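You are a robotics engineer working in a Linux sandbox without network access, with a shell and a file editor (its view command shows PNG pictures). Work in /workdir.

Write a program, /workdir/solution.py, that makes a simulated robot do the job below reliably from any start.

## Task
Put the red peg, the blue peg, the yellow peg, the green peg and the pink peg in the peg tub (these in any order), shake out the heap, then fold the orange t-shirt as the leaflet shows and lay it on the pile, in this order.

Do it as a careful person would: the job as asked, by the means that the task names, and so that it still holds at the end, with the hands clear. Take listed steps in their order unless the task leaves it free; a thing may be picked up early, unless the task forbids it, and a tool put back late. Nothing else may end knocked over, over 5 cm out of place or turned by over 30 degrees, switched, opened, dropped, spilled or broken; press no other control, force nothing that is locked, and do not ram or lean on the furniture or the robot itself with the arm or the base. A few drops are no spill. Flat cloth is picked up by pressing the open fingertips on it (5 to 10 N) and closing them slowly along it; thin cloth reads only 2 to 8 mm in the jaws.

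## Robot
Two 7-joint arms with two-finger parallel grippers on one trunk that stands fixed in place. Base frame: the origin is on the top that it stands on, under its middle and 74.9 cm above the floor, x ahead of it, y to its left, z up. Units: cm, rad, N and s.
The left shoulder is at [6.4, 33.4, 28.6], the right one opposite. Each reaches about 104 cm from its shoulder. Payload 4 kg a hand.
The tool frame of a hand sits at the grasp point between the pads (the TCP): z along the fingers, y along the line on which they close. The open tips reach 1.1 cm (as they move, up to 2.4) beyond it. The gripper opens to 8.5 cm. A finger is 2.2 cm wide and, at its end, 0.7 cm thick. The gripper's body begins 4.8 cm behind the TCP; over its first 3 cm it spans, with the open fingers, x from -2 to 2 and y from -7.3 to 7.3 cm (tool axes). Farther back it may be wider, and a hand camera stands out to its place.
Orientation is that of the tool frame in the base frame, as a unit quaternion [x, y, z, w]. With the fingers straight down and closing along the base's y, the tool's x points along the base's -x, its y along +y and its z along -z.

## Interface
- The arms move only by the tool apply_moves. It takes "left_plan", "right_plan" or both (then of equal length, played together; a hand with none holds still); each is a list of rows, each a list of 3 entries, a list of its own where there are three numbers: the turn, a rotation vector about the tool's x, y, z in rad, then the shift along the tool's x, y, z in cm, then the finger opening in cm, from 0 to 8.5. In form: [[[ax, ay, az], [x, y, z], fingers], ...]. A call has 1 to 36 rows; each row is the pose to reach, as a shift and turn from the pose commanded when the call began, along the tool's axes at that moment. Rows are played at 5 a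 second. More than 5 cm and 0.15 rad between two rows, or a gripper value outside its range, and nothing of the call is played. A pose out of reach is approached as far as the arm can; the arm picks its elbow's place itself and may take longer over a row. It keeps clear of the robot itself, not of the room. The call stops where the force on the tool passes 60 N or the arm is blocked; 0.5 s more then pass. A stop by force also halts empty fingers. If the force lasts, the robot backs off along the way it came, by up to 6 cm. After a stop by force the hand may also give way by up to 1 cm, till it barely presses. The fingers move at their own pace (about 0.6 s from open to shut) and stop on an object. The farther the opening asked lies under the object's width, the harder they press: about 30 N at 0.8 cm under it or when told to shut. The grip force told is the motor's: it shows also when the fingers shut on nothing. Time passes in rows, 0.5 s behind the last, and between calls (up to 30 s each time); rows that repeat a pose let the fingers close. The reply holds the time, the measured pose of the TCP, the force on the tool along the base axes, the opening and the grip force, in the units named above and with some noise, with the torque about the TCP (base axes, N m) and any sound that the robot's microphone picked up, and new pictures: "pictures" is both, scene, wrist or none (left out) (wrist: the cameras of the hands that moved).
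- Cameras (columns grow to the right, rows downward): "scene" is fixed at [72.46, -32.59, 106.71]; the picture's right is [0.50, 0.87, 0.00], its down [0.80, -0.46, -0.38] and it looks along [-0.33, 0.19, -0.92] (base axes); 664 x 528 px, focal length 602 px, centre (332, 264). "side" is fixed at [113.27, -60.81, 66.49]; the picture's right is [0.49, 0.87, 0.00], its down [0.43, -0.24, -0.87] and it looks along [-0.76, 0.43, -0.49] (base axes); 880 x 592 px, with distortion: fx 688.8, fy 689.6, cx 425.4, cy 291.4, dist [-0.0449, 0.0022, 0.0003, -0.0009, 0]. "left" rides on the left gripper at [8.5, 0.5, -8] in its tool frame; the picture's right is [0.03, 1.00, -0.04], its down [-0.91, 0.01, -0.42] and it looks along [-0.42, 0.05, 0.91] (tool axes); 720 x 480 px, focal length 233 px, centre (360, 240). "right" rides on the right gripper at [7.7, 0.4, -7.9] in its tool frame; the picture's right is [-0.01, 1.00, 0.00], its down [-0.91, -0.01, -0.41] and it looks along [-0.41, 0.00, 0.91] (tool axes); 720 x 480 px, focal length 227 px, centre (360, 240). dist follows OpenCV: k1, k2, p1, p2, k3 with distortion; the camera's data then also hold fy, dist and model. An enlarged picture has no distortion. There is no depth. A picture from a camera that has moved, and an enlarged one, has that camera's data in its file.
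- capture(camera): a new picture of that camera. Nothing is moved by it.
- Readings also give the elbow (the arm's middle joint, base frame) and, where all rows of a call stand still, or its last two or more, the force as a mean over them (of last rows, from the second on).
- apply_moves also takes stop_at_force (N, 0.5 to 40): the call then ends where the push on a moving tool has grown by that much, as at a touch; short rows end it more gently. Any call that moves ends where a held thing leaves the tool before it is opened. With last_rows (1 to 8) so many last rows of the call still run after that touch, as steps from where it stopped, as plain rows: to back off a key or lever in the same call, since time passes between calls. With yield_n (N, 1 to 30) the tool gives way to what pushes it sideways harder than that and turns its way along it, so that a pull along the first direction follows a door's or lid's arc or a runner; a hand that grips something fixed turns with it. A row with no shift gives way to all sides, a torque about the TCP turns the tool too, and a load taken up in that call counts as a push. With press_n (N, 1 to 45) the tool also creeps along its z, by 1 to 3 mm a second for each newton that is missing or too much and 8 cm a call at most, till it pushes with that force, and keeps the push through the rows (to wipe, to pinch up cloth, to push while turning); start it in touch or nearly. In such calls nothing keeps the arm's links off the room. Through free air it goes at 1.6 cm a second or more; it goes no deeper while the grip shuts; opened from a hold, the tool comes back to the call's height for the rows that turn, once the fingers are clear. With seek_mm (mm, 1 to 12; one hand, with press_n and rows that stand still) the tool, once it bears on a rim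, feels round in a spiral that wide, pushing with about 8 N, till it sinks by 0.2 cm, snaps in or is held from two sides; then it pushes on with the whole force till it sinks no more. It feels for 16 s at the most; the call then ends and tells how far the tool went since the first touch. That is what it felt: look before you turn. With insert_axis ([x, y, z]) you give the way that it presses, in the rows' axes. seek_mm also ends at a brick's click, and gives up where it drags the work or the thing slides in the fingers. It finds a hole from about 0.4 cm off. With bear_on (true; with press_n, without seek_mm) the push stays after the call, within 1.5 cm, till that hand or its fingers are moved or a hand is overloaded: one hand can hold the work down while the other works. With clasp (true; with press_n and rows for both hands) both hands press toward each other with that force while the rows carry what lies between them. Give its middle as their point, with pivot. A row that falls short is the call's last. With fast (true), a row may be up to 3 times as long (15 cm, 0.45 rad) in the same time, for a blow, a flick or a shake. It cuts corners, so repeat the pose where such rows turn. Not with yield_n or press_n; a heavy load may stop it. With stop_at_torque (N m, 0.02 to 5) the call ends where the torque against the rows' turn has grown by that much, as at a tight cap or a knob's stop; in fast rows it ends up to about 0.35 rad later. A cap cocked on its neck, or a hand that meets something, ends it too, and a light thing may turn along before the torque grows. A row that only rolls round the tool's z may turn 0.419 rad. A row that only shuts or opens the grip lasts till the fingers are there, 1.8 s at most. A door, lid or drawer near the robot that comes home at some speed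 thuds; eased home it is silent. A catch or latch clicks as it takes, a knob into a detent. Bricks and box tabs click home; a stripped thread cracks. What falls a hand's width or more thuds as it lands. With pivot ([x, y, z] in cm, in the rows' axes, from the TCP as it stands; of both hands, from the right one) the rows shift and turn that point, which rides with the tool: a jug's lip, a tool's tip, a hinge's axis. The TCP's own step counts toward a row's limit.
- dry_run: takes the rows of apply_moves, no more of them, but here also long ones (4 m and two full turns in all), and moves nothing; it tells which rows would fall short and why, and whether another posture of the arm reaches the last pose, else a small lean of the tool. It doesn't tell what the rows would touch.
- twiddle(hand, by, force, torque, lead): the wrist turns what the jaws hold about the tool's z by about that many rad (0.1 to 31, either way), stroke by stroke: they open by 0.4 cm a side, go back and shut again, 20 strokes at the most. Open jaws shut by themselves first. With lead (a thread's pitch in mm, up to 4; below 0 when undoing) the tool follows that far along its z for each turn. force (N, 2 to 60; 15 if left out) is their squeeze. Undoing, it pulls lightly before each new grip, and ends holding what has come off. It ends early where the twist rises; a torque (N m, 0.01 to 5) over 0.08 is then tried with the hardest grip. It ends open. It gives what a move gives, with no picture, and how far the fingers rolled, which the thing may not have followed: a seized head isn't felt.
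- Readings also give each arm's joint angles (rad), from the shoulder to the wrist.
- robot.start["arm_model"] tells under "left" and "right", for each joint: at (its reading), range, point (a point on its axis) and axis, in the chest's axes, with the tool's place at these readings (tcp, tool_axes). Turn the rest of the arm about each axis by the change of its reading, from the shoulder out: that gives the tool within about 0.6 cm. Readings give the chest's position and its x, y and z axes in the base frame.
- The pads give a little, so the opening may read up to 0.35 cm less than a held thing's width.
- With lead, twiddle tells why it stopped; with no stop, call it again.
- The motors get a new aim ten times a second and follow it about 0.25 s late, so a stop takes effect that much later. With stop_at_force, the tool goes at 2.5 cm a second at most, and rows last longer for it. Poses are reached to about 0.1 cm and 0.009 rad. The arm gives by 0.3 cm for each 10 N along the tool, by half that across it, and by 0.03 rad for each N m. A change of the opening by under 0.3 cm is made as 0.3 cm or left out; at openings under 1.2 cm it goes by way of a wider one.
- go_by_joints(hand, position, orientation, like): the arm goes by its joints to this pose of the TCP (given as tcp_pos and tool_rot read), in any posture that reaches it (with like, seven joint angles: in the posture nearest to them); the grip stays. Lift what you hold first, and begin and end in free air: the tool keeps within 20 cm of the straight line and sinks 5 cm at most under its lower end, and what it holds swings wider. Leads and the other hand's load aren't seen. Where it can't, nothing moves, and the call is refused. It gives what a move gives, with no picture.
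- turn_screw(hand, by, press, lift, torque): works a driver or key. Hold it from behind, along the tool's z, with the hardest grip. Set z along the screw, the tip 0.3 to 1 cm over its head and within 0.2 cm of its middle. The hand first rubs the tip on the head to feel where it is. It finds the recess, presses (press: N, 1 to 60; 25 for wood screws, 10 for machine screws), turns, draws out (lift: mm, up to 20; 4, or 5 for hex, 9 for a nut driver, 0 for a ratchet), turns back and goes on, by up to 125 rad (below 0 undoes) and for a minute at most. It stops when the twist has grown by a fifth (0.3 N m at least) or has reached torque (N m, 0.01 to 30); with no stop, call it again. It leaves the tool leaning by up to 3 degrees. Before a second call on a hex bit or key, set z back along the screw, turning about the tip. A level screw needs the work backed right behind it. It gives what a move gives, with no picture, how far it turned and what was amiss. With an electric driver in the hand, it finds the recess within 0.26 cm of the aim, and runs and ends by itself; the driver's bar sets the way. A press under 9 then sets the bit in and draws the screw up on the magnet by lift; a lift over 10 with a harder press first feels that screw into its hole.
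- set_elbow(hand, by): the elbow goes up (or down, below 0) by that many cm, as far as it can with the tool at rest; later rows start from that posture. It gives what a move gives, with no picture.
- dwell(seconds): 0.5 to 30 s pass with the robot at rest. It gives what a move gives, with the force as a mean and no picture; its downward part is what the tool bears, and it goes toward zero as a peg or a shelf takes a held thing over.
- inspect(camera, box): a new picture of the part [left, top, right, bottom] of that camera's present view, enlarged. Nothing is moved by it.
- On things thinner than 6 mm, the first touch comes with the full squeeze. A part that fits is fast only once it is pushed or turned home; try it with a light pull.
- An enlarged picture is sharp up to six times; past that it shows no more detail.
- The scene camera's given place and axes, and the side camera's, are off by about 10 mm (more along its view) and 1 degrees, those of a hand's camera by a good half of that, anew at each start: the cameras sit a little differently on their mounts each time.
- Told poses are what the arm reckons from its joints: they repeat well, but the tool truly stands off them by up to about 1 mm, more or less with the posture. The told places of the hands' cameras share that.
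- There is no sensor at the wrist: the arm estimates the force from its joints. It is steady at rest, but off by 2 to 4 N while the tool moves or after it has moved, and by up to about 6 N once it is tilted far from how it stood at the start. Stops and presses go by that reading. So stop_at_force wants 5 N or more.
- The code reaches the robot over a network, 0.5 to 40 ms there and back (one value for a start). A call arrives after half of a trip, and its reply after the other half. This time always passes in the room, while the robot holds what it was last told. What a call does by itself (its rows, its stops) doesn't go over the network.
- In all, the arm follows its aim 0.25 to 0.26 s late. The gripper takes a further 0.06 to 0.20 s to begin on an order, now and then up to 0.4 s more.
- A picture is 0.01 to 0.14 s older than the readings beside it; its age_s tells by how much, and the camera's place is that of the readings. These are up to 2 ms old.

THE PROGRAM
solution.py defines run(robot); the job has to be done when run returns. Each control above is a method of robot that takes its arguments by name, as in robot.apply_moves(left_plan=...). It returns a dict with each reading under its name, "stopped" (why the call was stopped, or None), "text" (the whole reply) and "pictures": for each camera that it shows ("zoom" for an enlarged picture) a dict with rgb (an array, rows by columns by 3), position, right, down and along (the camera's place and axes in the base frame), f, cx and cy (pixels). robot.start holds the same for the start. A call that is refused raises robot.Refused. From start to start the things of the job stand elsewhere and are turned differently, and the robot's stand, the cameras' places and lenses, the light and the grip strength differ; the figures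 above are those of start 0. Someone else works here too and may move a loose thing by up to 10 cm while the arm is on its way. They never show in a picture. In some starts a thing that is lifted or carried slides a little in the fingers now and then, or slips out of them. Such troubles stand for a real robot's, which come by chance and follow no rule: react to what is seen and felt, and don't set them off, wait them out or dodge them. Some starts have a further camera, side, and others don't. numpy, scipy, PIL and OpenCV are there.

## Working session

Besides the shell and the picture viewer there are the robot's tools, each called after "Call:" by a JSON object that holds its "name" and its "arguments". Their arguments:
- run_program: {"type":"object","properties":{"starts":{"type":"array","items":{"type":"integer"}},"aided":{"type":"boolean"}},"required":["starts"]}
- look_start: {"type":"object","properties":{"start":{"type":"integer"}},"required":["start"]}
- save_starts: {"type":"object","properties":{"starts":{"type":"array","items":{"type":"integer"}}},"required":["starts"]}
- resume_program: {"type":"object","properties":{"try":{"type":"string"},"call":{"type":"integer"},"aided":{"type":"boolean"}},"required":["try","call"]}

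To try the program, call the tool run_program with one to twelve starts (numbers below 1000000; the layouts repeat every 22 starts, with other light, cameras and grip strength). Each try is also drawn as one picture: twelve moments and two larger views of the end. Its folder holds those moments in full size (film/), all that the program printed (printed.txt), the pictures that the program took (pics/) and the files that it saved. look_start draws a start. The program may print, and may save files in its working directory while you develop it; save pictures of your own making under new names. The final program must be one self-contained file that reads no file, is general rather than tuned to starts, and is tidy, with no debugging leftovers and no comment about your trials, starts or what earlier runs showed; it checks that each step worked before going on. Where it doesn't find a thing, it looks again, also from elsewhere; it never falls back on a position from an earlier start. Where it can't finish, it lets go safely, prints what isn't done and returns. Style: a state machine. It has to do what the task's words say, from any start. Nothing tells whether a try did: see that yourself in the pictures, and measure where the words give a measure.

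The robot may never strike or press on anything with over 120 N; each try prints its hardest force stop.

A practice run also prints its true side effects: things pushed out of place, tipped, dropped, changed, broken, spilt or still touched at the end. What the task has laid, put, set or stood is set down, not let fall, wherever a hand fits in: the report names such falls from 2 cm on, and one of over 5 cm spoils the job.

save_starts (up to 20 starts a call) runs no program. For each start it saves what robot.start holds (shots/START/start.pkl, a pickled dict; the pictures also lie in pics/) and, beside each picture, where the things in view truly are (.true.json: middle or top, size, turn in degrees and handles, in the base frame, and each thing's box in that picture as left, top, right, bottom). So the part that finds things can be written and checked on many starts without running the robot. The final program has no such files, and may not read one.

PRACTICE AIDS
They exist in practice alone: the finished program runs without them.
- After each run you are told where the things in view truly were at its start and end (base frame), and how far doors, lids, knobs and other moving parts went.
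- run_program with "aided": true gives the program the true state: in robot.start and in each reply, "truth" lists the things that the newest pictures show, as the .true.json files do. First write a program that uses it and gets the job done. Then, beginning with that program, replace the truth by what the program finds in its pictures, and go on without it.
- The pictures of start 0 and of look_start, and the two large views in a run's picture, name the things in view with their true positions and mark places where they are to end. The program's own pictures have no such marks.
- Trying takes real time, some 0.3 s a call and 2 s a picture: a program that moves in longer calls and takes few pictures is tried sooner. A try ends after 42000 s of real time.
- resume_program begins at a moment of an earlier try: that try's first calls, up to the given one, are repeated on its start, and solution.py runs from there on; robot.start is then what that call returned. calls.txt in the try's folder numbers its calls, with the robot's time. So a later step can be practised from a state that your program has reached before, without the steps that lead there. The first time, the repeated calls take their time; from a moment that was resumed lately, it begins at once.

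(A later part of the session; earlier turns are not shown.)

```bash
cd /workdir && cat dev/src/35_layout* dev/src/40_cloth*
```

```text
FOLDED, CARRY = (22.3, 18.0), 6.8
ANOTHER_LAY, CRAMPED = 3.0, 12.0


class Layout:
    """Where the shirt is best folded, and where the pile should stand while the shirt is laid on it.

    A side of 1 means that the left hand works on the left of the frame in question.
    """

    def __init__(self, room, pile):
        self.room, self.pile = room, pile
        self.stands = self.pile_stands(30)
        places = Places.roomy(room, OUTLINE)
        cost = self.folding(places) + places.crowding(room, OUTLINE)
        self.benches = {side: places.best(cost + places.two_hands(HEM, side) + places.two_hands((42, 14), side, 44))
                        for side in (1, -1)}
        self.cost, bench = min(self.benches.values(), key=lambda bench: bench[0])
        self.middle = bench.world((20, 0))

    def pile_stands(self, count, avoid=()):
        """Good places to slide the pile to without meeting certain points, with their cost and the hands' side there."""
        stands, sliding = self.pile.stands(avoid)
        laying = {side: sum(stands.two_hands((v, CARRY), side, z) for v, z in ((14, 30), (-9, 6))) for side in (1, -1)}
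        return [(cost, stand, side) for side in laying for cost, stand in stands.few(sliding + 2 * laying[side], count)]

    def in_the_way(self, stand, points):
        """How far the pile would run into these points (the last axis but one) on its way to a stand."""
        pile = self.room.pile
        frames = (stand, Frame((stand.origin + pile.origin) / 2, (stand.angle + pile.angle) / 2))
        depth = np.max([(np.add(PILE_BOARD, 5) / 2 - np.abs(f.local(points))).min(-1).max(-1) for f in frames], 0)
        return over(depth) * (not stand.near(pile))

    def folding(self, places, outline=OUTLINE):
        """The cost of folding the shirt in these frames and of taking it to the pile from there."""
        cost = places.crowding(self.room, outline)
        for point, mirror in itertools.product((HEM, SHOULDER_TIP), (1, MIRROR)):
            cost += 0.5 * places.one_hand(point * mirror, (point[0], 0))
        cost += sum(0.3 * over(5.0, self.room.grid.at(self.room.clear, places.at((45, left)))) ** 2 for left in (CARRY, -CARRY))
        cost += 2 * np.min([places.two_hands((1, 6), s) + places.two_hands((36, 6), s) for s in (1, -1)], 0)
        packet = np.stack([places.at(p)[:, :2] for p in itertools.product((18, 30, 42), (-10, 0, 10))], 1)
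        lifting = {side: 2 * places.two_hands((20, CARRY), -side) for side in (1, -1)}
        return cost + np.min([more + lifting[side] + 2 * self.in_the_way(stand, packet)
                              + 1.5 * np.abs(wrap(stand.angle + math.pi - places.angle)) for more, stand, side in self.stands], 0)

    def moving_on(self, places):
        """The cost of taking the shirt by its hem from these frames to a better one, and of folding it there."""
        return ANOTHER_LAY + np.min([places.two_hands(HEM, side) + cost for side, (cost, _) in self.benches.items()], 0)

    def spreading(self, places):
        return np.minimum(self.folding(places), self.moving_on(places))

# ---------------------------------------------------------------- handling cloth

@dataclass
class Fold:
    """A spot of the cloth, where and how high it is to be let go, and how far the open fingers then stroke on."""
    spot: Spot
    target: np.ndarray
    height: float
    stroke: float


class Cloth:
    """Pinches, lifts, shakes and lays cloth."""

    def __init__(self, arms, room):
        self.arms, self.room = arms, room

    def holds(self, hand, least=0.0):
        return self.arms.grip[hand] == 0 and self.arms.opening(hand) > max(least, 0.08)

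    def check_held(self, hands):
        if not all(map(self.holds, hands)):
            raise Trouble("the cloth left the fingers")

    def finger_levels(self, spot):
        """What each open finger would come down on at a spot; where it has no room, that counts as endlessly high."""
        room = self.room
        corners = np.array([[spot.at + side * reach * spot.inward + edge * across(spot.inward) for edge in (-1.3, 1.3)
                             for reach in (spot.opening / 2, spot.opening / 2 + 1)] for side in (1, -1)])
        free = room.grid.at(room.top, corners) & (norm(corners[..., None, :] - POSTS).min(-1) > 6.0)
        for frame, size in ((room.tub, TUB), (room.leaflet, LEAFLET)):
            free &= (np.abs(frame.local(corners)) > np.add(size, 2) / 2).any(-1)
        return np.where(free, room.surface(corners), np.inf).max(1)

    def level_spot(self, spot, toward=None):
        """The spot, moved inward or toward a point as far as is needed for both fingers to stand on one level."""
        for shift in np.arange(0, 4.6, 0.5):
            moved = replace(spot, at=spot.at + shift * (spot.inward if toward is None else unit(toward - spot.at)))
            first, second = self.finger_levels(moved)
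            if first == second < np.inf:
                any_way = (self.finger_levels(replace(moved, inward=across(spot.inward))) == first).all()
                return moved if any_way else replace(moved, slack=min(spot.slack, deg(15)))
        return spot

    def over_spot(self, spot, height):
        level = np.nan_to_num(self.finger_levels(spot), posinf=self.room.surface(spot.at)).max()
        return Way(xyz(spot.at, level + spot.thickness + height), spot.opening, float(angle_of(spot.inward)), spot.slack,
                   scoop=spot.scoop * spot.inward)

    def pinch(self, spots, then, clearance=12.0):
        """Press the open fingertips on each spot and close them along the cloth."""
        arms = self.arms
        if any(np.isinf(self.finger_levels(spot)).any() for spot in spots.values()):
            raise Trouble("the fingers have no room there")
        presses = {hand: self.over_spot(spot, 0.15) for hand, spot in spots.items()}
        arms.travel({hand: self.over_spot(spot, 5.0) for hand, spot in spots.items()}, clearance,
                    {hand: [presses[hand]] + then[hand] for hand in spots})
        arms.go({hand: [way] for hand, way in presses.items()}, then, pace=(1.8, 0.1), hold=1)
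        pressed = {hand: np.r_[spots[hand].at, max(way.at[2], arms.tip(hand)[2] - 0.3), arms.pose(hand)[3:]]
                   for hand, way in presses.items()}
        for attempt in range(3):
            shut = {}
            for hand, pose in pressed.items():
                jaws = across(along(pose[3]))
                slide = 0.3 * pose[6] * (jaws @ spots[hand].inward) * jaws
                shut[hand] = [pose + [*slide, -0.3 - 0.25 * over(pose[4:6] @ along(pose[3])), 0, 0, 0, -pose[6]]]
            arms.play(shut)
            pressed = {hand: pose + [*(0.7 * spots[hand].inward), -0.25 * (arms.force(hand)[2] < 12), 0, 0, 0, 0.5]
                       for hand, pose in pressed.items() if not self.holds(hand, spots[hand].least * (attempt < 2))}
            if not pressed:
                return
            if attempt < 2:
                arms.play({hand: [pose + [0, 0, 2, 0, 0, 0, 0]] * 3 + [pose] * 2 for hand, pose in pressed.items()})
        raise Trouble("the fingers closed on nothing")

    def let_go(self, hands, opening=4.0, strokes=None):
        """Open the fingers, stroke on with them to turn the pinched edge over if `strokes` tells so, and lift them."""
        arms = self.arms
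        arms.nudge({hand: 0.1 * UP for hand in hands}, grip=opening)
        ends = {hand: Way(arms.tip(hand) + xyz(strokes[hand] if strokes else (0, 0), 0.0), opening, arms.pose(hand)[3] + math.pi / 2,
                          tilt=deg(63), cant=deg(56), lean=arms.pose(hand)[4:6]) for hand in hands}
        if strokes:
            arms.go({hand: [end] for hand, end in ends.items()}, pace=(1.6, 0.1))
        arms.go({hand: [replace(end, at=end.at + 7 * UP, slack=deg(15))] for hand, end in ends.items()})

    def swing(self, fold):
        """The ways of a pinched edge as it is folded over; the last one is the end of the stroke."""
        spot, target, room = fold.spot, fold.target, self.room
        start, level, landing = spot.bite, room.surface(spot.at), room.surface(target) + fold.height
        t = np.array([0.17, 0.35, 0.55, 0.78, 1.0])
        share = 0.3 * (1 - np.cos(math.pi * t)) + 0.4 * t
        arc = xyz(start + share[:, None] * (target - start),
                  level + share * (landing - level) + (0.36 * norm(target - start) + 0.5) * np.sin(math.pi * t))
        return [Way(point, 0.0, float(angle_of(spot.inward)), min(spot.slack + deg(15), deg(90)), deg(56), deg(48), rigid=2.0)
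                for point in (*arc, xyz(target + self.free_stroke(target, spot.inward, fold.stroke), landing))]

    def free_stroke(self, start, direction, most):
        """As much of a stroke as keeps the fingers off the things on the table."""
        lengths = np.arange(0, most + 0.1, 0.5)
        free = self.room.grid.at(self.room.clear, start[:2] + (lengths[:, None] + 2.0) * direction) > 2.0
        return lengths[np.logical_and.accumulate(free)].max(initial=0.0) * direction

    def folders(self, folds):
        """The cost of making these folds at once, and which hand is to make which."""
        choices = []
        for hands in itertools.permutations(HANDS, len(folds)):
            ways = {hand: [self.over_spot(fold.spot, 0.0), *self.swing(fold)[2::3]] for hand, fold in zip(hands, folds)}
            choices.append((self.arms.cost(ways), dict(zip(hands, folds))))
        return min(choices, key=lambda choice: choice[0])

    def fold(self, folds):
        ways = {hand: self.swing(fold) for hand, fold in folds.items()}
        self.pinch({hand: fold.spot for hand, fold in folds.items()}, ways)
        self.lay(ways, 3.5, (3.2, 0.13))

    def lay(self, ways, opening, pace=STEADY):
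        """Carry the cloth through all ways but the last, let go of it and stroke on to the last."""
        self.arms.go({hand: path[:-1] for hand, path in ways.items()}, {hand: path[-1:] for hand, path in ways.items()}, pace=pace)
        self.check_held(ways)
        self.let_go(ways, opening, {hand: path[-1].at - path[-2].at for hand, path in ways.items()})

    def line(self):
        """The middle of the two hands, the direction from the right to the left one, and their distance."""
        left, right = (self.arms.tip(hand) for hand in HANDS)
        return (left + right) / 2, float(angle_of(left - right)), float(norm(left - right))

    @staticmethod
    def abreast(start, *stops):
        """Both hands' ways through stops given like `line`, with the arms never crossing."""
        stops = [np.r_[middle, math.pi / 2 + wrap(angle - math.pi / 2), span] for middle, angle, span in (start, *stops)]
        ways = {hand: [] for hand in HANDS}
        for a, b in zip(stops, stops[1:]):
            count = max(1, math.ceil(norm(b[:3] - a[:3]) / 22), math.ceil(abs(b[3] - a[3]) / deg(25)))
            for stop, hand in itertools.product(np.linspace(a, b, count + 1)[1:], HANDS):
                ways[hand].append(Way(stop[:3] + SIDE[hand] * xyz(along(stop[3]) * stop[4] / 2, 0.0), turn=(b[3] - a[3]) / count))
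        return ways

    def stretch(self, widest):
        """Draw the hands apart till the cloth is taut."""
        middle, angle, span = self.line()
        if widest > span + 1:
            self.arms.go(self.abreast(self.line(), (middle, angle, widest)), pace=(1.2, 0.1), stop_at_force=6)
        self.check_held(HANDS)
        return self.line()[2] - 1.2

    def shake(self, hands, direction, size, times):
        beat = size * np.array([[*direction, -1.0], [*direction, -1.0], [0, 0, 0], [0, 0, 0]])
        self.arms.nudge({hand: np.tile(beat, (times, 1)) for hand in hands}, pace=(14.0, 0.44))
        self.check_held(hands)


STAND_OFF = 2.8


@dataclass
class Tray:
    """A board with a load, which is slid over the table between the flat sides of the shut fingers."""
    arms: Arms
    board: str                  # the names of its frame and of its load's in the room
    load: str
    size: tuple
    load_size: tuple
    top: float
    home: Frame = None
    came_from: Frame = None

    @property
    def frame(self):
        return getattr(self.arms.room, self.board)

    def things(self, frame):
        """The frames of the board and of its load with the board in that frame, or nowhere if it is None."""
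        load = getattr(self.arms.room, self.load)
        load = frame and Frame(frame.world(self.frame.local(load.origin)), load.angle + frame.angle - self.frame.angle)
        return {self.load: load, self.board: frame}

    def stands_at(self, frame):
        for name, thing in self.things(frame).items():
            setattr(self.arms.room, name, thing)
        self.arms.room.update()

    def holds(self):
        """The pairs of points, in the board's frame, at which the left and the right hand could clasp it."""
        for axis, side, offset in itertools.product((0, 1), (1, -1), (-1, 0, 1)):
            out, beside = np.eye(2)[axis], np.eye(2)[1 - axis]
            reach = offset * min(self.size[1 - axis] / 2 - 3.5, 9.5)
            yield reach * beside + np.outer([side, -side], out) * (self.size[axis] / 2 + 1.0)

    def on_the_way(self, shift, turn, share):
        """Where the board is, and its angle, after a share of a slide, which bows away from the robot."""
        bow = np.minimum(np.abs(shift), (7.0, 0.0)) / 2 * math.sin(math.pi * share)
        return self.frame.origin + share * shift + bow, self.frame.angle + share * turn

    def stands(self, avoid=()):
        """Places round the board's, and the cost of sliding it to each without meeting certain points."""
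        x, y, turn = (a.ravel() for a in np.mgrid[-42:43:3, -42:43:3, -90:91:15])
        start = Places(self.frame.origin, self.frame.angle)
        halfway, stands = (Places(*self.on_the_way(np.c_[x, y], np.radians(turn), share)) for share in (0.5, 1))
        outline, room = Frame(np.zeros(2), 0.0).corners(np.add(self.size, 4)), self.arms.room
        cost = 0.4 * np.min([sum(pair_strain(p.at(left + out * (left - right)), p.at(right + out * (right - left)))
                                 for p in (start, stands) for out in (0, 0.45)) for left, right in self.holds()], 0)
        with room.as_if(**self.things(None)):
            cost += 2 * sum(places.crowding(room, outline, (4.0, 4.0)) for places in (stands, halfway))
        cost += 0.3 * over(2.5, np.min([room.grid.at(room.inland, stands.at(corner)) for corner in outline], 0))
        cost += 3 * over(8.0, room.grid.at(room.inland, stands.at(self.frame.local(getattr(room, self.load).origin))))
        cost += 10 * over(18.0, stands.origin[:, 0])
        cost += 100 * (np.minimum(stands.gap(self.size, avoid), halfway.gap(self.size, avoid)) < 2.5)
        return stands, np.where(np.hypot(x, y) + np.abs(turn) > 0, cost + 1.0 + 0.03 * np.hypot(x, y) + 0.025 * np.abs(turn), 0)

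    def ways(self, hold, frames, gap=0.0, height=0.15):
        out, turns = unit(hold[0] - hold[1]), np.diff([frame.angle for frame in (frames[0], *frames)])
        return {hand: [Way(xyz(frame.world(point + SIDE[hand] * gap * out), self.arms.room.table + height), 0.0,
                           frame.angle + angle_of(out) + math.pi / 2, deg(15), deg(6), deg(56), turn=turn, lean=np.zeros(2),
                           beside=(self.things(frame)[self.load], self.load_size, self.top), rigid=2.0 * (gap < STAND_OFF))
                       for frame, turn in zip(frames, turns)] for hand, point in zip(HANDS, hold)}

    def above(self, hold, frame):
        return {hand: replace(path[0], tilt=deg(42)) for hand, path in self.ways(hold, [frame], STAND_OFF, 10.5).items()}

    def plan(self, goal):
        """The cost of sliding the board to a goal, the best hold for it and the frames on the way."""
        start, costs = self.frame, []
        shift, turn = goal.origin - start.origin, wrap(goal.angle - start.angle)
        frames = [Frame(*self.on_the_way(shift, turn, share))
                  for share in np.linspace(0, 1, 2 + int(max(abs(turn) / deg(16), norm(shift) / 12)))]
        likely = sorted(self.holds(), key=lambda hold: sum(pair_strain(*xyz(f.world(hold), 0.0)) for f in (start, goal)))
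        with self.arms.room.as_if(**self.things(None)):
            for hold in likely[:4]:
                first, slide, last = self.above(hold, start), self.ways(hold, frames, 1.5), self.above(hold, frames[-1])
                costs.append(self.arms.plan({hand: [first[hand], *slide[hand], last[hand]] for hand in HANDS}, False)[1])
        return min(costs), likely[np.argmin(costs)], frames

    def slide(self, goal):
        arms = self.arms
        _, hold, frames = self.plan(goal)
        self.home, self.came_from = self.home or self.frame, self.frame
        beside, onward = self.ways(hold, frames[:1], STAND_OFF), self.ways(hold, frames, 0.5)
        with arms.room.as_if(**self.things(None)):
            arms.travel(self.above(hold, self.frame), 16.0, {hand: beside[hand] + onward[hand] for hand in HANDS})
            arms.go(beside, onward, pace=GENTLE)
            poses = arms.plan(onward)[0]
            arms.play({hand: path[:1] for hand, path in poses.items()}, (1.2, 0.1))
            arms.play({hand: path[:1] for hand, path in poses.items()}, hold=4, clasp=True, press_n=14)
            clasped = self.feel(hold, self.frame.angle)
            for hand, path in poses.items():
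                path[:, :2] = [frame.world(frames[0].local(arms.tip(hand)[:2])) for frame in frames]
            try:
                if clasped:
                    arms.play(poses, (1.4, 0.06), hold=2, clasp=True, press_n=18)
            finally:
                clasped = clasped and self.feel(hold, goal.angle)
            outward = xyz(unit(np.subtract(*self.frame.world(hold))), 0.05)
            arms.nudge({hand: 3.8 * SIDE[hand] * outward for hand in HANDS}, pace=GENTLE)
            arms.go({hand: [way] for hand, way in self.above(hold, self.frame).items()})
        if not clasped:
            raise Trouble("the hands did not hold the board")

    def feel(self, hold, angle):
        """Note where the board stands between the hands, turned to about that angle; returns whether they are on it."""
        left, right = ((tcp + 2.0 * axes[:, 2])[:2] for tcp, axes in map(self.arms.tool, HANDS))
        angle += wrap(angle_of(left - right) - angle_of(hold[0] - hold[1]) - angle)
        self.stands_at(Frame(Frame((left + right) / 2, angle).world(-hold.mean(0)), angle))
        return abs(norm(left - right) - norm(hold[0] - hold[1])) < 1.8

    def slide_home(self):
        """Slide the board back to where it stood, or only turn it if it has more than one hold's turn to go."""
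        turn = wrap(self.home.angle - self.frame.angle)
        self.slide(self.home if abs(turn) < deg(100) else replace(self.frame, angle=self.frame.angle + turn / 2))

    def is_home(self):
        return not self.home or self.frame.near(self.home, 2.5, deg(8))
```

```bash
cd /workdir && cat dev/src/30_shirt*; cat dev/hooks.py | head -80
```

```text
# ---------------------------------------------------------------- the shirt

# The flat shirt in its own frame: from the middle of the hem toward the collar, and to the left.
HEM, ARMPIT, LOWER_CUFF, CUFF, SHOULDER_TIP, NECK = (
    np.array(p) for p in ((0, 15.6), (25.3, 15.6), (24.2, 18.3), (33.3, 23.0), (37.8, 15.4), (41.8, 5.4)))
MIRROR = np.array([1.0, -1.0])
HALF_OUTLINE = np.array([HEM, ARMPIT, LOWER_CUFF, CUFF, SHOULDER_TIP, (39.8, 9.0), NECK, (40.3, 2.0)])
OUTLINE = np.concatenate([HALF_OUTLINE, HALF_OUTLINE[::-1] * MIRROR])
BODY = np.array([HEM, SHOULDER_TIP, SHOULDER_TIP * MIRROR, HEM * MIRROR])
DIAGONAL = 51.0


def walk(polygon, step):
    """Points at even steps round a polygon, and the way inward from each."""
    closed = np.r_[polygon, polygon[:1]]
    gone = np.r_[0, np.cumsum(norm(np.diff(closed, axis=0)))]
    points = np.stack([np.interp(np.arange(0, gone[-1], step), gone, c) for c in closed.T], -1)
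    forward = unit(np.roll(points, -1, 0) - np.roll(points, 1, 0))
    return points, across(forward) * np.sign((across(points) * forward).sum())


RIM, RIM_INWARD = walk(OUTLINE, 1.0)
RIM_STITCHED = (RIM[:, 0] < 0.1) | (np.abs(RIM[:, 1]) > LOWER_CUFF[1]) & (RIM[:, 0] < CUFF[0])


@dataclass
class Spot:
    """A place to pinch the cloth, and the way into the cloth from there."""
    at: np.ndarray
    inward: np.ndarray
    opening: float = 4.2
    slack: float = deg(90)
    thickness: float = 0.0      # how high the pressed cloth holds the fingers
    scoop: float = 0.0          # how far the hand leans for the outer finger to get under a thick edge
    least: float = 0.0          # how thick the pinch has to be to hold all layers

    @property
    def bite(self):
        """Where the fingers meet."""
        return self.at + 0.3 * self.opening * self.inward


class Shirt:
    """The shirt as it lies in one view."""

    def __init__(self, view, room, grid, height=0.5):
        self.grid = grid
        self.tones = view.sample(xyz(grid.xy, room.table + height))
        allowed = room.grid.at((room.heights <= FULL_PILE_TOP) & (room.inland > -0.5), grid.xy)
        if room.leaflet:
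            allowed &= ~grid.box(room.leaflet, np.subtract(LEAFLET, 3))
        orange = grid.opened(orange_cells(grid, redness(self.tones) * allowed), 0.3)
        parts = grid.blobs(grid.closed(orange, 0.5), 60)
        self.found = bool(parts)
        if self.found:
            redder, bluer, lighter = cv2.split(self.tones - np.nanmedian(self.tones[parts[0]], 0))
            yellow = (redder < -0.15) & (bluer < -0.12) & (lighter > 0.2) & (self.tones[..., 1] < -0.18)
            self.sun = yellow & allowed & grid.closed(parts[0], 4.0)
            self.mask = ndimage.binary_fill_holes(grid.blobs(grid.closed(parts[0] | self.sun, 0.5), 60)[0])
            self.points, self.face_up = grid.xy[self.mask], grid.area(self.sun) > 3
            self.centre, self.area = self.points.mean(0), grid.area(self.mask)
            edge = cv2.findContours(self.mask.astype(np.uint8), cv2.RETR_EXTERNAL, cv2.CHAIN_APPROX_NONE)[0][0]
            self.outline = grid.place(edge[:, 0, ::-1])

    def stitching(self, points, inward):
        """How clearly a line of stitches runs beside the outline at each of its points, from 0 to 1."""
        depths, beside = np.arange(0.5, 2.5, 0.1), np.arange(-1.5, 1.6, 0.25)
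        patch = points[:, None, None] + depths[:, None, None] * inward[:, None, None] + beside[:, None] * across(inward)[:, None, None]
        light = ndimage.uniform_filter1d(np.nan_to_num(self.grid.at(self.tones[..., 2], patch)).mean(2), 3, 0, mode="wrap")
        groove = np.minimum(light[:, :-8], light[:, 8:]) - light[:, 4:-4]
        return np.clip((groove.max(1) - 0.025) / 0.035, 0, 1) * (np.ptp(light, axis=1) < 0.22)

    def match(self):
        """The frame in which the flat shirt's rim follows the most of this outline, and how well at each point."""
        points, inward = walk(ndimage.gaussian_filter1d(self.outline, 3, 0, mode="wrap"), 1.0)
        stitched, grid = self.stitching(points, inward), Grid(Frame(self.centre, 0.0), (90, 90), 0.5)
        nearest = cKDTree(points).query(grid.xy)[1]
        angle = (angle_of(inward[::3])[:, None] - angle_of(RIM_INWARD)).ravel()

        def turned(local):
            return local[..., :1] * along(angle)[:, None] + local[..., 1:] * across(along(angle))[:, None]

        origin = np.repeat(points[::3], len(RIM), 0) - turned(np.tile(RIM, (len(points[::3]), 1))[:, None])[:, 0]
        for spread, count in ((1.5, 300), (1.2, 100), (1.0, 30), (0.9, 10), (0.9, 1)):
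            arm = turned(RIM)
            near = grid.at(nearest, origin[:, None] + arm)
            gap = points[near] - origin[:, None] - arm
            follows = np.exp(-0.5 * (norm(gap) / spread) ** 2) * over((inward[near] * turned(RIM_INWARD)).sum(-1)) ** 4
            astray = norm(origin + 21 * along(angle) - self.centre)
            score = (follows * np.where(RIM_STITCHED, 0.5 + 1.5 * stitched[near], 1 - 0.6 * stitched[near])).sum(1) - astray
            best = np.argsort(-score)[:count]
            normal, weight = inward[near[best]], follows[best]
            slopes = np.dstack([normal, (across(arm[best]) * normal).sum(-1)])
            step = np.linalg.solve(np.einsum("hn,hni,hnj->hij", weight, slopes, slopes) + np.eye(3),
                                   np.einsum("hn,hni->hi", weight * (gap[best] * normal).sum(-1), slopes)[..., None])[..., 0]
            origin, angle = origin[best] + step[:, :2], angle[best] + step[:, 2]
        return Frame(origin[0], float(angle[0])), weight[0]

    def spot(self, point, inset=1.6):
        """A pinch a little way in from a point of the outline."""
        inward = unit(self.points[norm(self.points - point) < 5].mean(0) - point)
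        return Spot(point + inset * inward, inward)

    def farthest(self, point):
        return self.outline[np.argmax(norm(self.outline - point))]

    def nearest(self, point):
        return self.outline[np.argmin(norm(self.outline - point))]

    def collar(self, frame):
        """The two tips of the collar, in the shirt's frame."""
        local = frame.local(self.outline)
        return np.array([local[np.argmax(local[:, 0] - 0.05 * (local[:, 1] - side * NECK[1]) ** 2)] for side in (1, -1)])

    def sleeves(self, frame):
        """How far the shorter sleeve stands out from the body."""
        local = frame.local(self.outline)
        left = local[local[:, 0] > LOWER_CUFF[0], 1]
        return min(left.max(initial=0.0), -left.min(initial=0.0)) - ARMPIT[1]

    def covers(self, frame, ahead, left):
        """The share of a stretch of a frame that lies under the cloth."""
        return self.grid.at(self.mask, frame.world(list(itertools.product(range(*ahead), range(*left))))).mean()

    def outermost(self, direction):
        return self.outline[np.argmax(self.outline @ direction)]

    def corners(self, frame, angle):
        """The outermost points at that angle to the left and to the right of a frame's direction."""
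        return np.array([self.outermost(along(frame.angle + side * angle)) for side in (1, -1)])

    def edge(self, start, direction):
        """Where the cloth ends on the way from a point within it."""
        ray = start + np.arange(0, 40, 0.1)[:, None] * direction
        return ray[np.argmin(self.grid.at(self.mask, ray))]

    def rear_corner(self, frame, side):
        """The point of the edge behind a frame that lies a finger's width in from its left (1) or right (-1) end."""
        rear = frame.local(self.edge(frame.origin, -frame.ahead))[0]
        half = side * frame.local(self.edge(frame.world((rear + 3.5, 0)), side * frame.left))[1]
        return self.edge(frame.world((rear + 3.5, side * np.clip(half - 1.7, 5.8, 7.6))), -frame.ahead)

    def rectangle(self, angle):
        """The rectangle that follows the straight parts of the outline, pointing about that way, and its size."""
        frame = Frame(self.centre, angle + wrap(self.grid.rectangle(self.mask)[0].angle - angle, math.pi / 2))
        for _ in range(2):
            spans = np.linspace(-0.33, 0.33, 9)[:, None] * np.ptp(frame.local(self.outline), axis=0)
            left, right = (frame.local([self.edge(frame.world((v, 0)), s * frame.left) for v in spans[:, 0]]) for s in (1, -1))
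            top, bottom = (frame.local([self.edge(frame.world((0, u)), s * frame.ahead) for u in spans[:, 1]]) for s in (1, -1))
            high, low = np.array([top[:, 0].max(), left[:, 1].mean()]), np.array([bottom[:, 0].mean(), right[:, 1].mean()])
            frame = Frame(frame.world((high + low) / 2), frame.angle + np.polyfit(*(left + right).T, 1)[0])
        return frame, high - low

    def sticks_out(self, frame, size):
        """How far the cloth stands out beyond a rectangle."""
        return (np.abs(frame.local(self.outline)) - size / 2).max()


class Places:
    """Many frames on the table, so that the costs of all can be worked out at once."""

    def __init__(self, origin, angle):
        self.origin, self.angle = np.reshape(origin, (-1, 2)), np.ravel(angle)
        self.ahead = along(self.angle)

    @classmethod
    def roomy(cls, room, outline):
        """The frames within reach in which cloth of this outline has the most room."""
        xy = room.grid.xy[::2, ::2][((room.clear > 0) & (room.inland > 0))[::2, ::2]]
        xy = xy[(xy[:, 0] > 0) & (norm(xy) < 96)]
        every = cls(np.repeat(xy, 36, 0), np.tile(np.radians(np.arange(0, 360, 10)), len(xy)))
        cost = every.crowding(room, outline) + sum(every.one_hand(point) for point in outline[::len(outline) // 4])
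        best = np.argsort(cost)[:4000]
        return cls(every.origin[best], every.angle[best])

    def at(self, local, height=0.0):
        return xyz(self.origin + local[0] * self.ahead + local[1] * across(self.ahead), height)

    def crowding(self, room, outline, borne=None):
        """The cost of too little room for an outline, of which the table has to bear all but the cuffs, or just its middle."""
        borne = np.array(borne or (np.inf, 19.0 if outline is OUTLINE else np.inf))
        things = 0.2 * over(3.0, room.clear) ** 2 + 2.0 * over(1.5, room.clear) + 0.03 * over(7.0, room.clear) + 0.4 * room.floor
        edge = 0.2 * over(2.5, room.inland) ** 2 + 0.03 * over(7.0, room.inland)
        rim = walk(outline, 5.0)[0]
        return sum(room.grid.at(things, self.at(p)) + room.grid.at(edge, self.at(np.clip(p, -borne, borne)))
                   for p in [*rim, *(rim[::3] + rim.mean(0)) / 2, rim.mean(0)])

    def gap(self, size, points):
        """How far a rectangle in each frame stays from all of these points."""
        offsets = np.reshape(points, (-1, 1, 2)) - self.origin
        local = np.stack([(offsets * axis).sum(-1) for axis in (self.ahead, across(self.ahead))], -1)
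        return norm(over(np.abs(local), np.divide(size, 2))).min(0, initial=99.0)

    def one_hand(self, *points):
        return np.min([sum(strain(hand, self.at(p)) for p in points) for hand in HANDS], 0)

    def two_hands(self, local, side, height=0.0):
        """The strain with the left hand at a local point, mirrored if `side` is -1, and the right one opposite."""
        return pair_strain(self.at((local[0], side * local[1]), height), self.at((local[0], -side * local[1]), height))

    def frame(self, k):
        return Frame(self.origin[k], float(self.angle[k]))

    def best(self, cost):
        return float(np.min(cost)), self.frame(np.argmin(cost))

    def few(self, cost, count):
        """The best frames that differ from each other, with their costs."""
        cost = np.array(cost, float)
        for _ in range(count):
            least, frame = self.best(cost)
            yield least, frame
            cost[norm(self.origin - frame.origin) / 7 + np.abs(wrap(self.angle - frame.angle)) / deg(28) < 1] += 1000



# ======== development hooks
import os, time, pickle, traceback, builtins
_lf = open("log.txt", "a"); _t0 = time.time(); _S = {"n": 0, "truth": {}, "t": 0, "pic": 0, "job": None}
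def print(*a, **k):
    _lf.write(" ".join(str(x) for x in a) + "\n"); _lf.flush()
def _r(v, n=1): return np.round(np.asarray(v, float), n).tolist()
def _short(t):
    for a, b in (("the force on the tool changed by as much as was asked; the commanded pose now lies on the row's line, as far along as the tool got", "TOUCH"), (", approached as far as the arm can", ""), (" (1 is at the shoulder)", ""), ("; the commanded pose is now the measured one", ""), (" (the readings are from after the stop)", "")): t = t.replace(a, b)
    return t
_call = Arms.call
def _logged(self, control, **kw):
    _S["n"] += 1
    try: rep = _call(self, control, **kw)
    except Trouble as e:
        print("   REFUSED", control, e); raise
    _S["t"] = self.now["t"]
    if "truth" in rep:
        tr = rep["truth"]; tr = tr["things"] if isinstance(tr, dict) else tr
        for x in tr: _S["truth"][x["name"]] = dict(x, call=_S["n"])
    rows = len(kw.get("left_plan") or kw.get("right_plan") or [])
    o = f"   c{_S['n']} [{time.time()-_t0:.0f}s] t={self.now['t']} {control[:7]}{rows or ''}"
    for h in HANDS:
        if h + "_plan" in kw or kw.get("hand") == h:
            p = self.pose(h)
            o += f" {h[0].upper()}{_r(p[:3])} h{math.degrees(p[3]):.0f} l{_r(np.degrees(p[4:6]),0)} o{self.opening(h)} F{_r(self.force(h),0)} sw{self.swivel(h):.0f}".replace(", ", ",").replace(".0,", ",").replace(".0]", "]")
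    extra = [l for l in rep["text"].split("\n") if not l.startswith(("t:", "left_", "right_", "chest", "left joints", "right joints", "taken", "truth", "stops so far")) and "times; it has" not in l]
    if extra and control == "apply_moves": o += " !! " + _short(" / ".join(extra))[:200] + f" qL{self.now['left_joint angles']} qR{self.now['right_joint angles']}" * ("reach" in rep["text"])
    if control in ("capture", "inspect"):
        _S["pic"] += 1; pic = dict(next(iter(rep["pictures"].values())))
        pic["rgb"] = cv2.imencode(".jpg", np.asarray(pic["rgb"], np.uint8)[..., ::-1], [cv2.IMWRITE_JPEG_QUALITY, 97, cv2.IMWRITE_JPEG_SAMPLING_FACTOR, cv2.IMWRITE_JPEG_SAMPLING_FACTOR_444])[1]
        pickle.dump(dict(pic=pic, hand=kw["camera"], truth=_S["truth"], state=_S.get("state"), zoom=control == "inspect", mem=_memory()), open(f"p{_S['n']:03d}.pkl", "wb"))
        sh = _S["truth"].get("orange t-shirt")
        if sh and control == "inspect": o += f" # open {sh['lies_open']} top {sh['top_z']} own {[_r(c[:2],0) for c in sh['own_corners']]} neck {_r(sh['neck'],0)}"
    print(o)
    return rep
Arms.call = _logged
def _plain(v): return ("F", v.origin, v.angle) if isinstance(v, Frame) else v
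def _memory():
    j = _S["job"]
    if j is None: return None
    r = j.room
    return dict(room={k: _plain(getattr(r, k)) for k in ("table", "leaflet", "pile", "board", "tub", "heap")}, top=np.packbits(r.top), bare=np.packbits(r.bare),
                error=j.eyes.error, tint=j.eyes.tint, grip=dict(j.arms.grip),
                job={k: _plain(v) for k, v in vars(j).items() if k not in ("room", "arms", "eyes", "cloth", "views", "shirt", "peg", "pegs", "fallback", "layout", "pile", "board", "stands_tried") and not callable(v)})
def _wrap_state(name):
    f = getattr(Job, name)
    def g(self, *a, **k):
        _S["state"] = name; print(f"== {name} t={_S['t']} c{_S['n']}")
        out = f(self, *a, **k)
        if name in ("survey", "touch_table", "study_pile"): print("   room", {k: (_r(v.origin), round(math.degrees(v.angle))) if isinstance(v, Frame) else v for k, v in vars(self.room).items() if k in ("table", "leaflet", "pile", "board", "tub", "heap")})
        if name == "make_room": print("   bench", {s: (round(c, 1), _r(f.origin), round(math.degrees(f.angle))) for s, (c, f) in self.layout.benches.items()})
        if name in ("see_pile",): t = _S["truth"].get("folded cream t-shirt", {}); print("   pile", _r(self.room.pile.origin), round(math.degrees(self.room.pile.angle), 1), "true", t.get("centre"), t.get("yaw"))
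        return out
    g.__name__ = name; setattr(Job, name, g)
for _n, _f in list(vars(Job).items()):
    if callable(_f) and not isinstance(_f, staticmethod) and _n not in ("__init__", "run", "again", "look", "see_shirt", "carry", "closed_end", "carrying", "done", "good_enough", "on_pile", "corner_spot", "put_back", "in_tub", "see_tray") and not _n.startswith("_"): _wrap_state(_n)
Job.measures = property(None, lambda self, m: print(f"   M c{_S['n']}", _S.get("state"), " ".join(f"{k}={float(v):.3g}" if abs(float(v)) < 100 else f"{k}={v:.0f}" for k, v in m.items()), "at", _r(self.frame.origin, 0), round(math.degrees(self.frame.angle)) % 360, "open", _S["truth"].get("orange t-shirt", {}).get("lies_open")))
_plan = Arms.plan
def _lplan(self, ways, from_here=True):
    t = time.process_time(); out = _plan(self, ways, from_here)
    if from_here and out[1] > 5: print(f"   plan worst {out[1]:.1f} {time.process_time()-t:.2f}s", {h: [_r(w.at, 0) for w in ws if w] for h, ws in ways.items()} if out[1] > 15 else "")
    return out
Arms.plan = _lplan
def run(robot):
    try:
        _S["job"] = job = Job(robot)
        job.run()
    except Exception:
        print(traceback.format_exc())
    print(f"END t={_S['t']} real={time.time()-_t0:.0f} cpu={time.process_time():.0f}")
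```

```bash
cd /workdir && cp -r dev/src bak/src34 && cat tools/cl.sh tools/rep.sh; W=170 tools/cl.sh 36 81:186-198; echo; grep -n '^==\|^   M\|^[a-z_]*: ' runs/036_start89/log.txt | sed -n '/check_pile/,$p' | cut -c1-170 | head -70
```

```text
#!/bin/bash
# cl.sh RUN start:from-to ...
r=$(printf %03d $1); shift
for a in "$@"; do s=${a%%:*}; x=${a#*:}; echo "## $s"; awk -v a=${x%-*} -v b=${x#*-} '{ if (match($0,/^   c[0-9]+/)) n=substr($1,2)+0; if (n>=a && n<=b && $0 !~ /^==/) print }' /workdir/runs/${r}_start$s/log.txt | sed -E 's/\[[0-9]+s\] t=[0-9.]+ //; s/^ +//; s/ qL.*//; s/apply_m/m/; s/# open.*//; s/ sw[0-5]\b//g' | cut -c1-${W:-200}; done
#!/bin/sh
# compact report of a run: tools/rep.sh RUN [pattern]
for d in $(ls -d /workdir/runs/$(printf %03d $1)_start* | sort -V); do echo "## ${d##*start}"; grep -E "${2:-!!|REFUSED|^[a-z_]+: |^Not|END|Error|^   M |plan worst (1[5-9]|[2-9][0-9])}" $d/log.txt | grep -v TOUCH | sed -E 's/\[[0-9]+s\] t=[0-9.]+ //; s/^ +//; s/ qL.*//' | cut -c1-${W:-230}; done
## 81
c186 capture
c187 inspect 
M c187 check_packet length=21.8 width=17.8 out=0.292 fill=0.947 at [57.0, -20.0] 289 open 0.26
c188 m6 R[78.7,-16.3,22.9] h15 l[23,5] o3.96 F[1,2,1]
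c189 capture
pile [98.4, -12.1] 98.0 true [98.3, -11.9, 3.5] 7.0
c190 m14 L[89.1,3.5,9.3] h-82 l[34,-10] o0.0 F[-0,-1,0] R[93.6,-29.7,9.2] h83 l[32,3] o0.0 F[1,2,-1] sw7
c191 m5 L[89.1,3.7,-0.2] h-82 l[40,-1] o0.0 F[1,-1,2] R[93.8,-29.6,-0.3] h98 l[32,5] o0.0 F[-0,4,0] sw8
c192 m2 L[89.4,1.4,-0.3] h-82 l[40,0] o0.0 F[0,2,2] R[93.5,-27.4,-0.3] h98 l[32,5] o0.0 F[-0,2,2] sw8
c193 m5 L[89.9,0.9,-0.3] h-82 l[40,1] o0.0 F[-2,12,3] R[93.5,-27.4,-0.2] h97 l[32,3] o0.0 F[1,-11,2] sw8
c194 m36 L[82,15.5,0.2] h-142 l[12,-2] o0.0 F[19,11,-2] R[58.1,1.9,-0.4] h38 l[-1,-1] o0.0 F[-14,-12,6] sw8
c195 m2 L[84.5,16.5,1.4] h-141 l[13,-2] o0.0 F[-1,-1,-1] R[55.5,0.6,-0.4] h38 l[-1,-1] o0.0 F[1,1,0] sw8 !! the left upper arm leant on something, up to 53 N / hardest pr
c196 m3 L[84.5,16.8,8.7] h-150 l[19,-7] o0.0 F[-1,-0,-1] sw6 R[55.7,0.6,10.1] h30 l[0,-0] o0.0 F[0,2,1] sw7 !! the left upper arm leant on something, up to 53 N / hardest
c197 m14 L[71.7,9.8,24.1] h-60 l[11,-4] o4.03 F[-1,-1,-1] R[42.1,-44.1,35.9] h30 l[-0,0] o3.0 F[0,3,0] !! hardest press of base, trunk or arm so far: 53 N
c198 capture
pile [73.1, 1.7] 29.0 true [73.5, 1.7, 3.5] -62.0

273:== check_pile t=433.0 c221
278:   M c225 check_pile collar=0.392 length=20.3 width=18.2 dv=-0.578 du=-0.503 turn=-3.42 edges=2.43 out=1.14 fill=0.936 at [26.0, -13.0] 278 open 0.28
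279:== take_back t=441.7 c225
286:== check_packet t=457.4 c231
290:   M c234 check_packet length=20.2 width=14.4 out=1.42 fill=0.924 at [25.0, -15.0] 264 open 0.18
291:== return_pile t=461.7 c234
292:== see_pile t=461.7 c234
304:== return_pile t=478.1 c244
305:== see_pile t=478.1 c244
309:== shake_out t=482.4 c246
314:== trail t=489.1 c250
326:== trail t=514.8 c261
338:== relay t=534.4 c272
350:== judge t=558.1 c283
357:   M c289 judge hem=15.9 top=21.9 hem_off=3.99 collar_off=4.62 body=0.791 yoke=0.661 area=951 sun=0 fold=93.1 move=20.6 at [37.0, 21.0] 219 open 0.65
358:== lay_by_hem t=566.4 c289
359:== relay t=566.4 c289
370:== judge t=592.9 c299
374:   M c302 judge hem=12.2 top=22.7 hem_off=6.72 collar_off=3.35 body=0.945 yoke=0.82 area=1151 sun=0 fold=14.8 move=20 at [24.0, 19.0] 269 open 0.77
375:== lay_by_hem t=596.6 c302
376:== relay t=596.6 c302
387:== judge t=622.0 c312
398:   M c319 judge hem=26.7 top=52.3 hem_off=0.677 collar_off=1.98 body=1 yoke=1 area=1360 sun=0 fold=14.5 move=22 at [31.0, -13.0] 108 open 0.91
399:== fold_sides t=632.2 c319
420:== fold_hem t=668.0 c339
424:   M c342 fold_hem length=43 width=17.6 out=0.48 off=-0.0414 w3=16.4 w20=18 w35=17.3 at [32.0, -13.0] 110 open 0.49
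437:== check_packet t=698.8 c349
441:check_packet: the arms can't get there
442:== recover t=698.8 c349
443:== clear_hands t=698.8 c349
448:== check_packet t=709.0 c353
452:   M c356 check_packet length=22.3 width=17.7 out=0.277 fill=0.938 at [20.0, 17.0] 110 open 0.26
453:== fetch_pile t=712.5 c356
454:== see_pile t=712.5 c356
466:== see_pile t=737.9 c366
470:== lay_on_pile t=740.9 c368
480:lay_on_pile: a move was stopped: stopped in row 29 (left hand): the arm was blocked (hand on the other arm); the commanded pose is now the measured one
481:== recover t=754.1 c372
482:== clear_hands t=754.1 c372
486:== check_packet t=760.0 c375
490:   M c378 check_packet length=22.3 width=17.7 out=0.312 fill=0.944 at [20.0, 17.0] 110 open 0.26
491:== fetch_pile t=763.1 c378
492:== see_pile t=763.1 c378
496:== lay_on_pile t=765.8 c380
504:lay_on_pile: a move was stopped: stopped in row 17 (left hand): the arm was blocked (hand on the other arm); the commanded pose is now the measured one
505:== recover t=784.2 c384
506:== clear_hands t=784.2 c384
510:== check_packet t=791.3 c387
514:   M c390 check_packet length=22.3 width=17.7 out=0.284 fill=0.939 at [20.0, 17.0] 110 open 0.26
515:== fetch_pile t=795.4 c390
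516:== see_pile t=795.4 c390
520:== lay_on_pile t=797.9 c392
537:lay_on_pile: a move fell short
538:== recover t=834.0 c401
539:== clear_hands t=834.0 c401
546:== check_packet t=855.4 c407
550:   M c410 check_packet length=14.6 width=17 out=2.42 fill=0.941 at [31.0, 18.0] 51 open 0.16
551:== return_pile t=858.2 c410
552:== see_pile t=858.2 c410
563:== return_pile t=875.9 c419
564:== see_pile t=875.9 c419
568:== shake_out t=880.2 c421
572:== trail t=884.7 c424
585:== trail t=911.1 c436
598:== relay t=937.0 c448
609:== judge t=959.6 c458
613:   M c461 judge hem=2.49e-07 top=48.6 hem_off=28.9 collar_off=2.56 body=0.516 yoke=1 area=915 sun=0 fold=59.1 move=21.3 at [-4.0, -1.0] 8 open 0.63
614:== lay_by_shoulders t=962.9 c461
615:== relay t=962.9 c461
626:== judge t=987.2 c471
```

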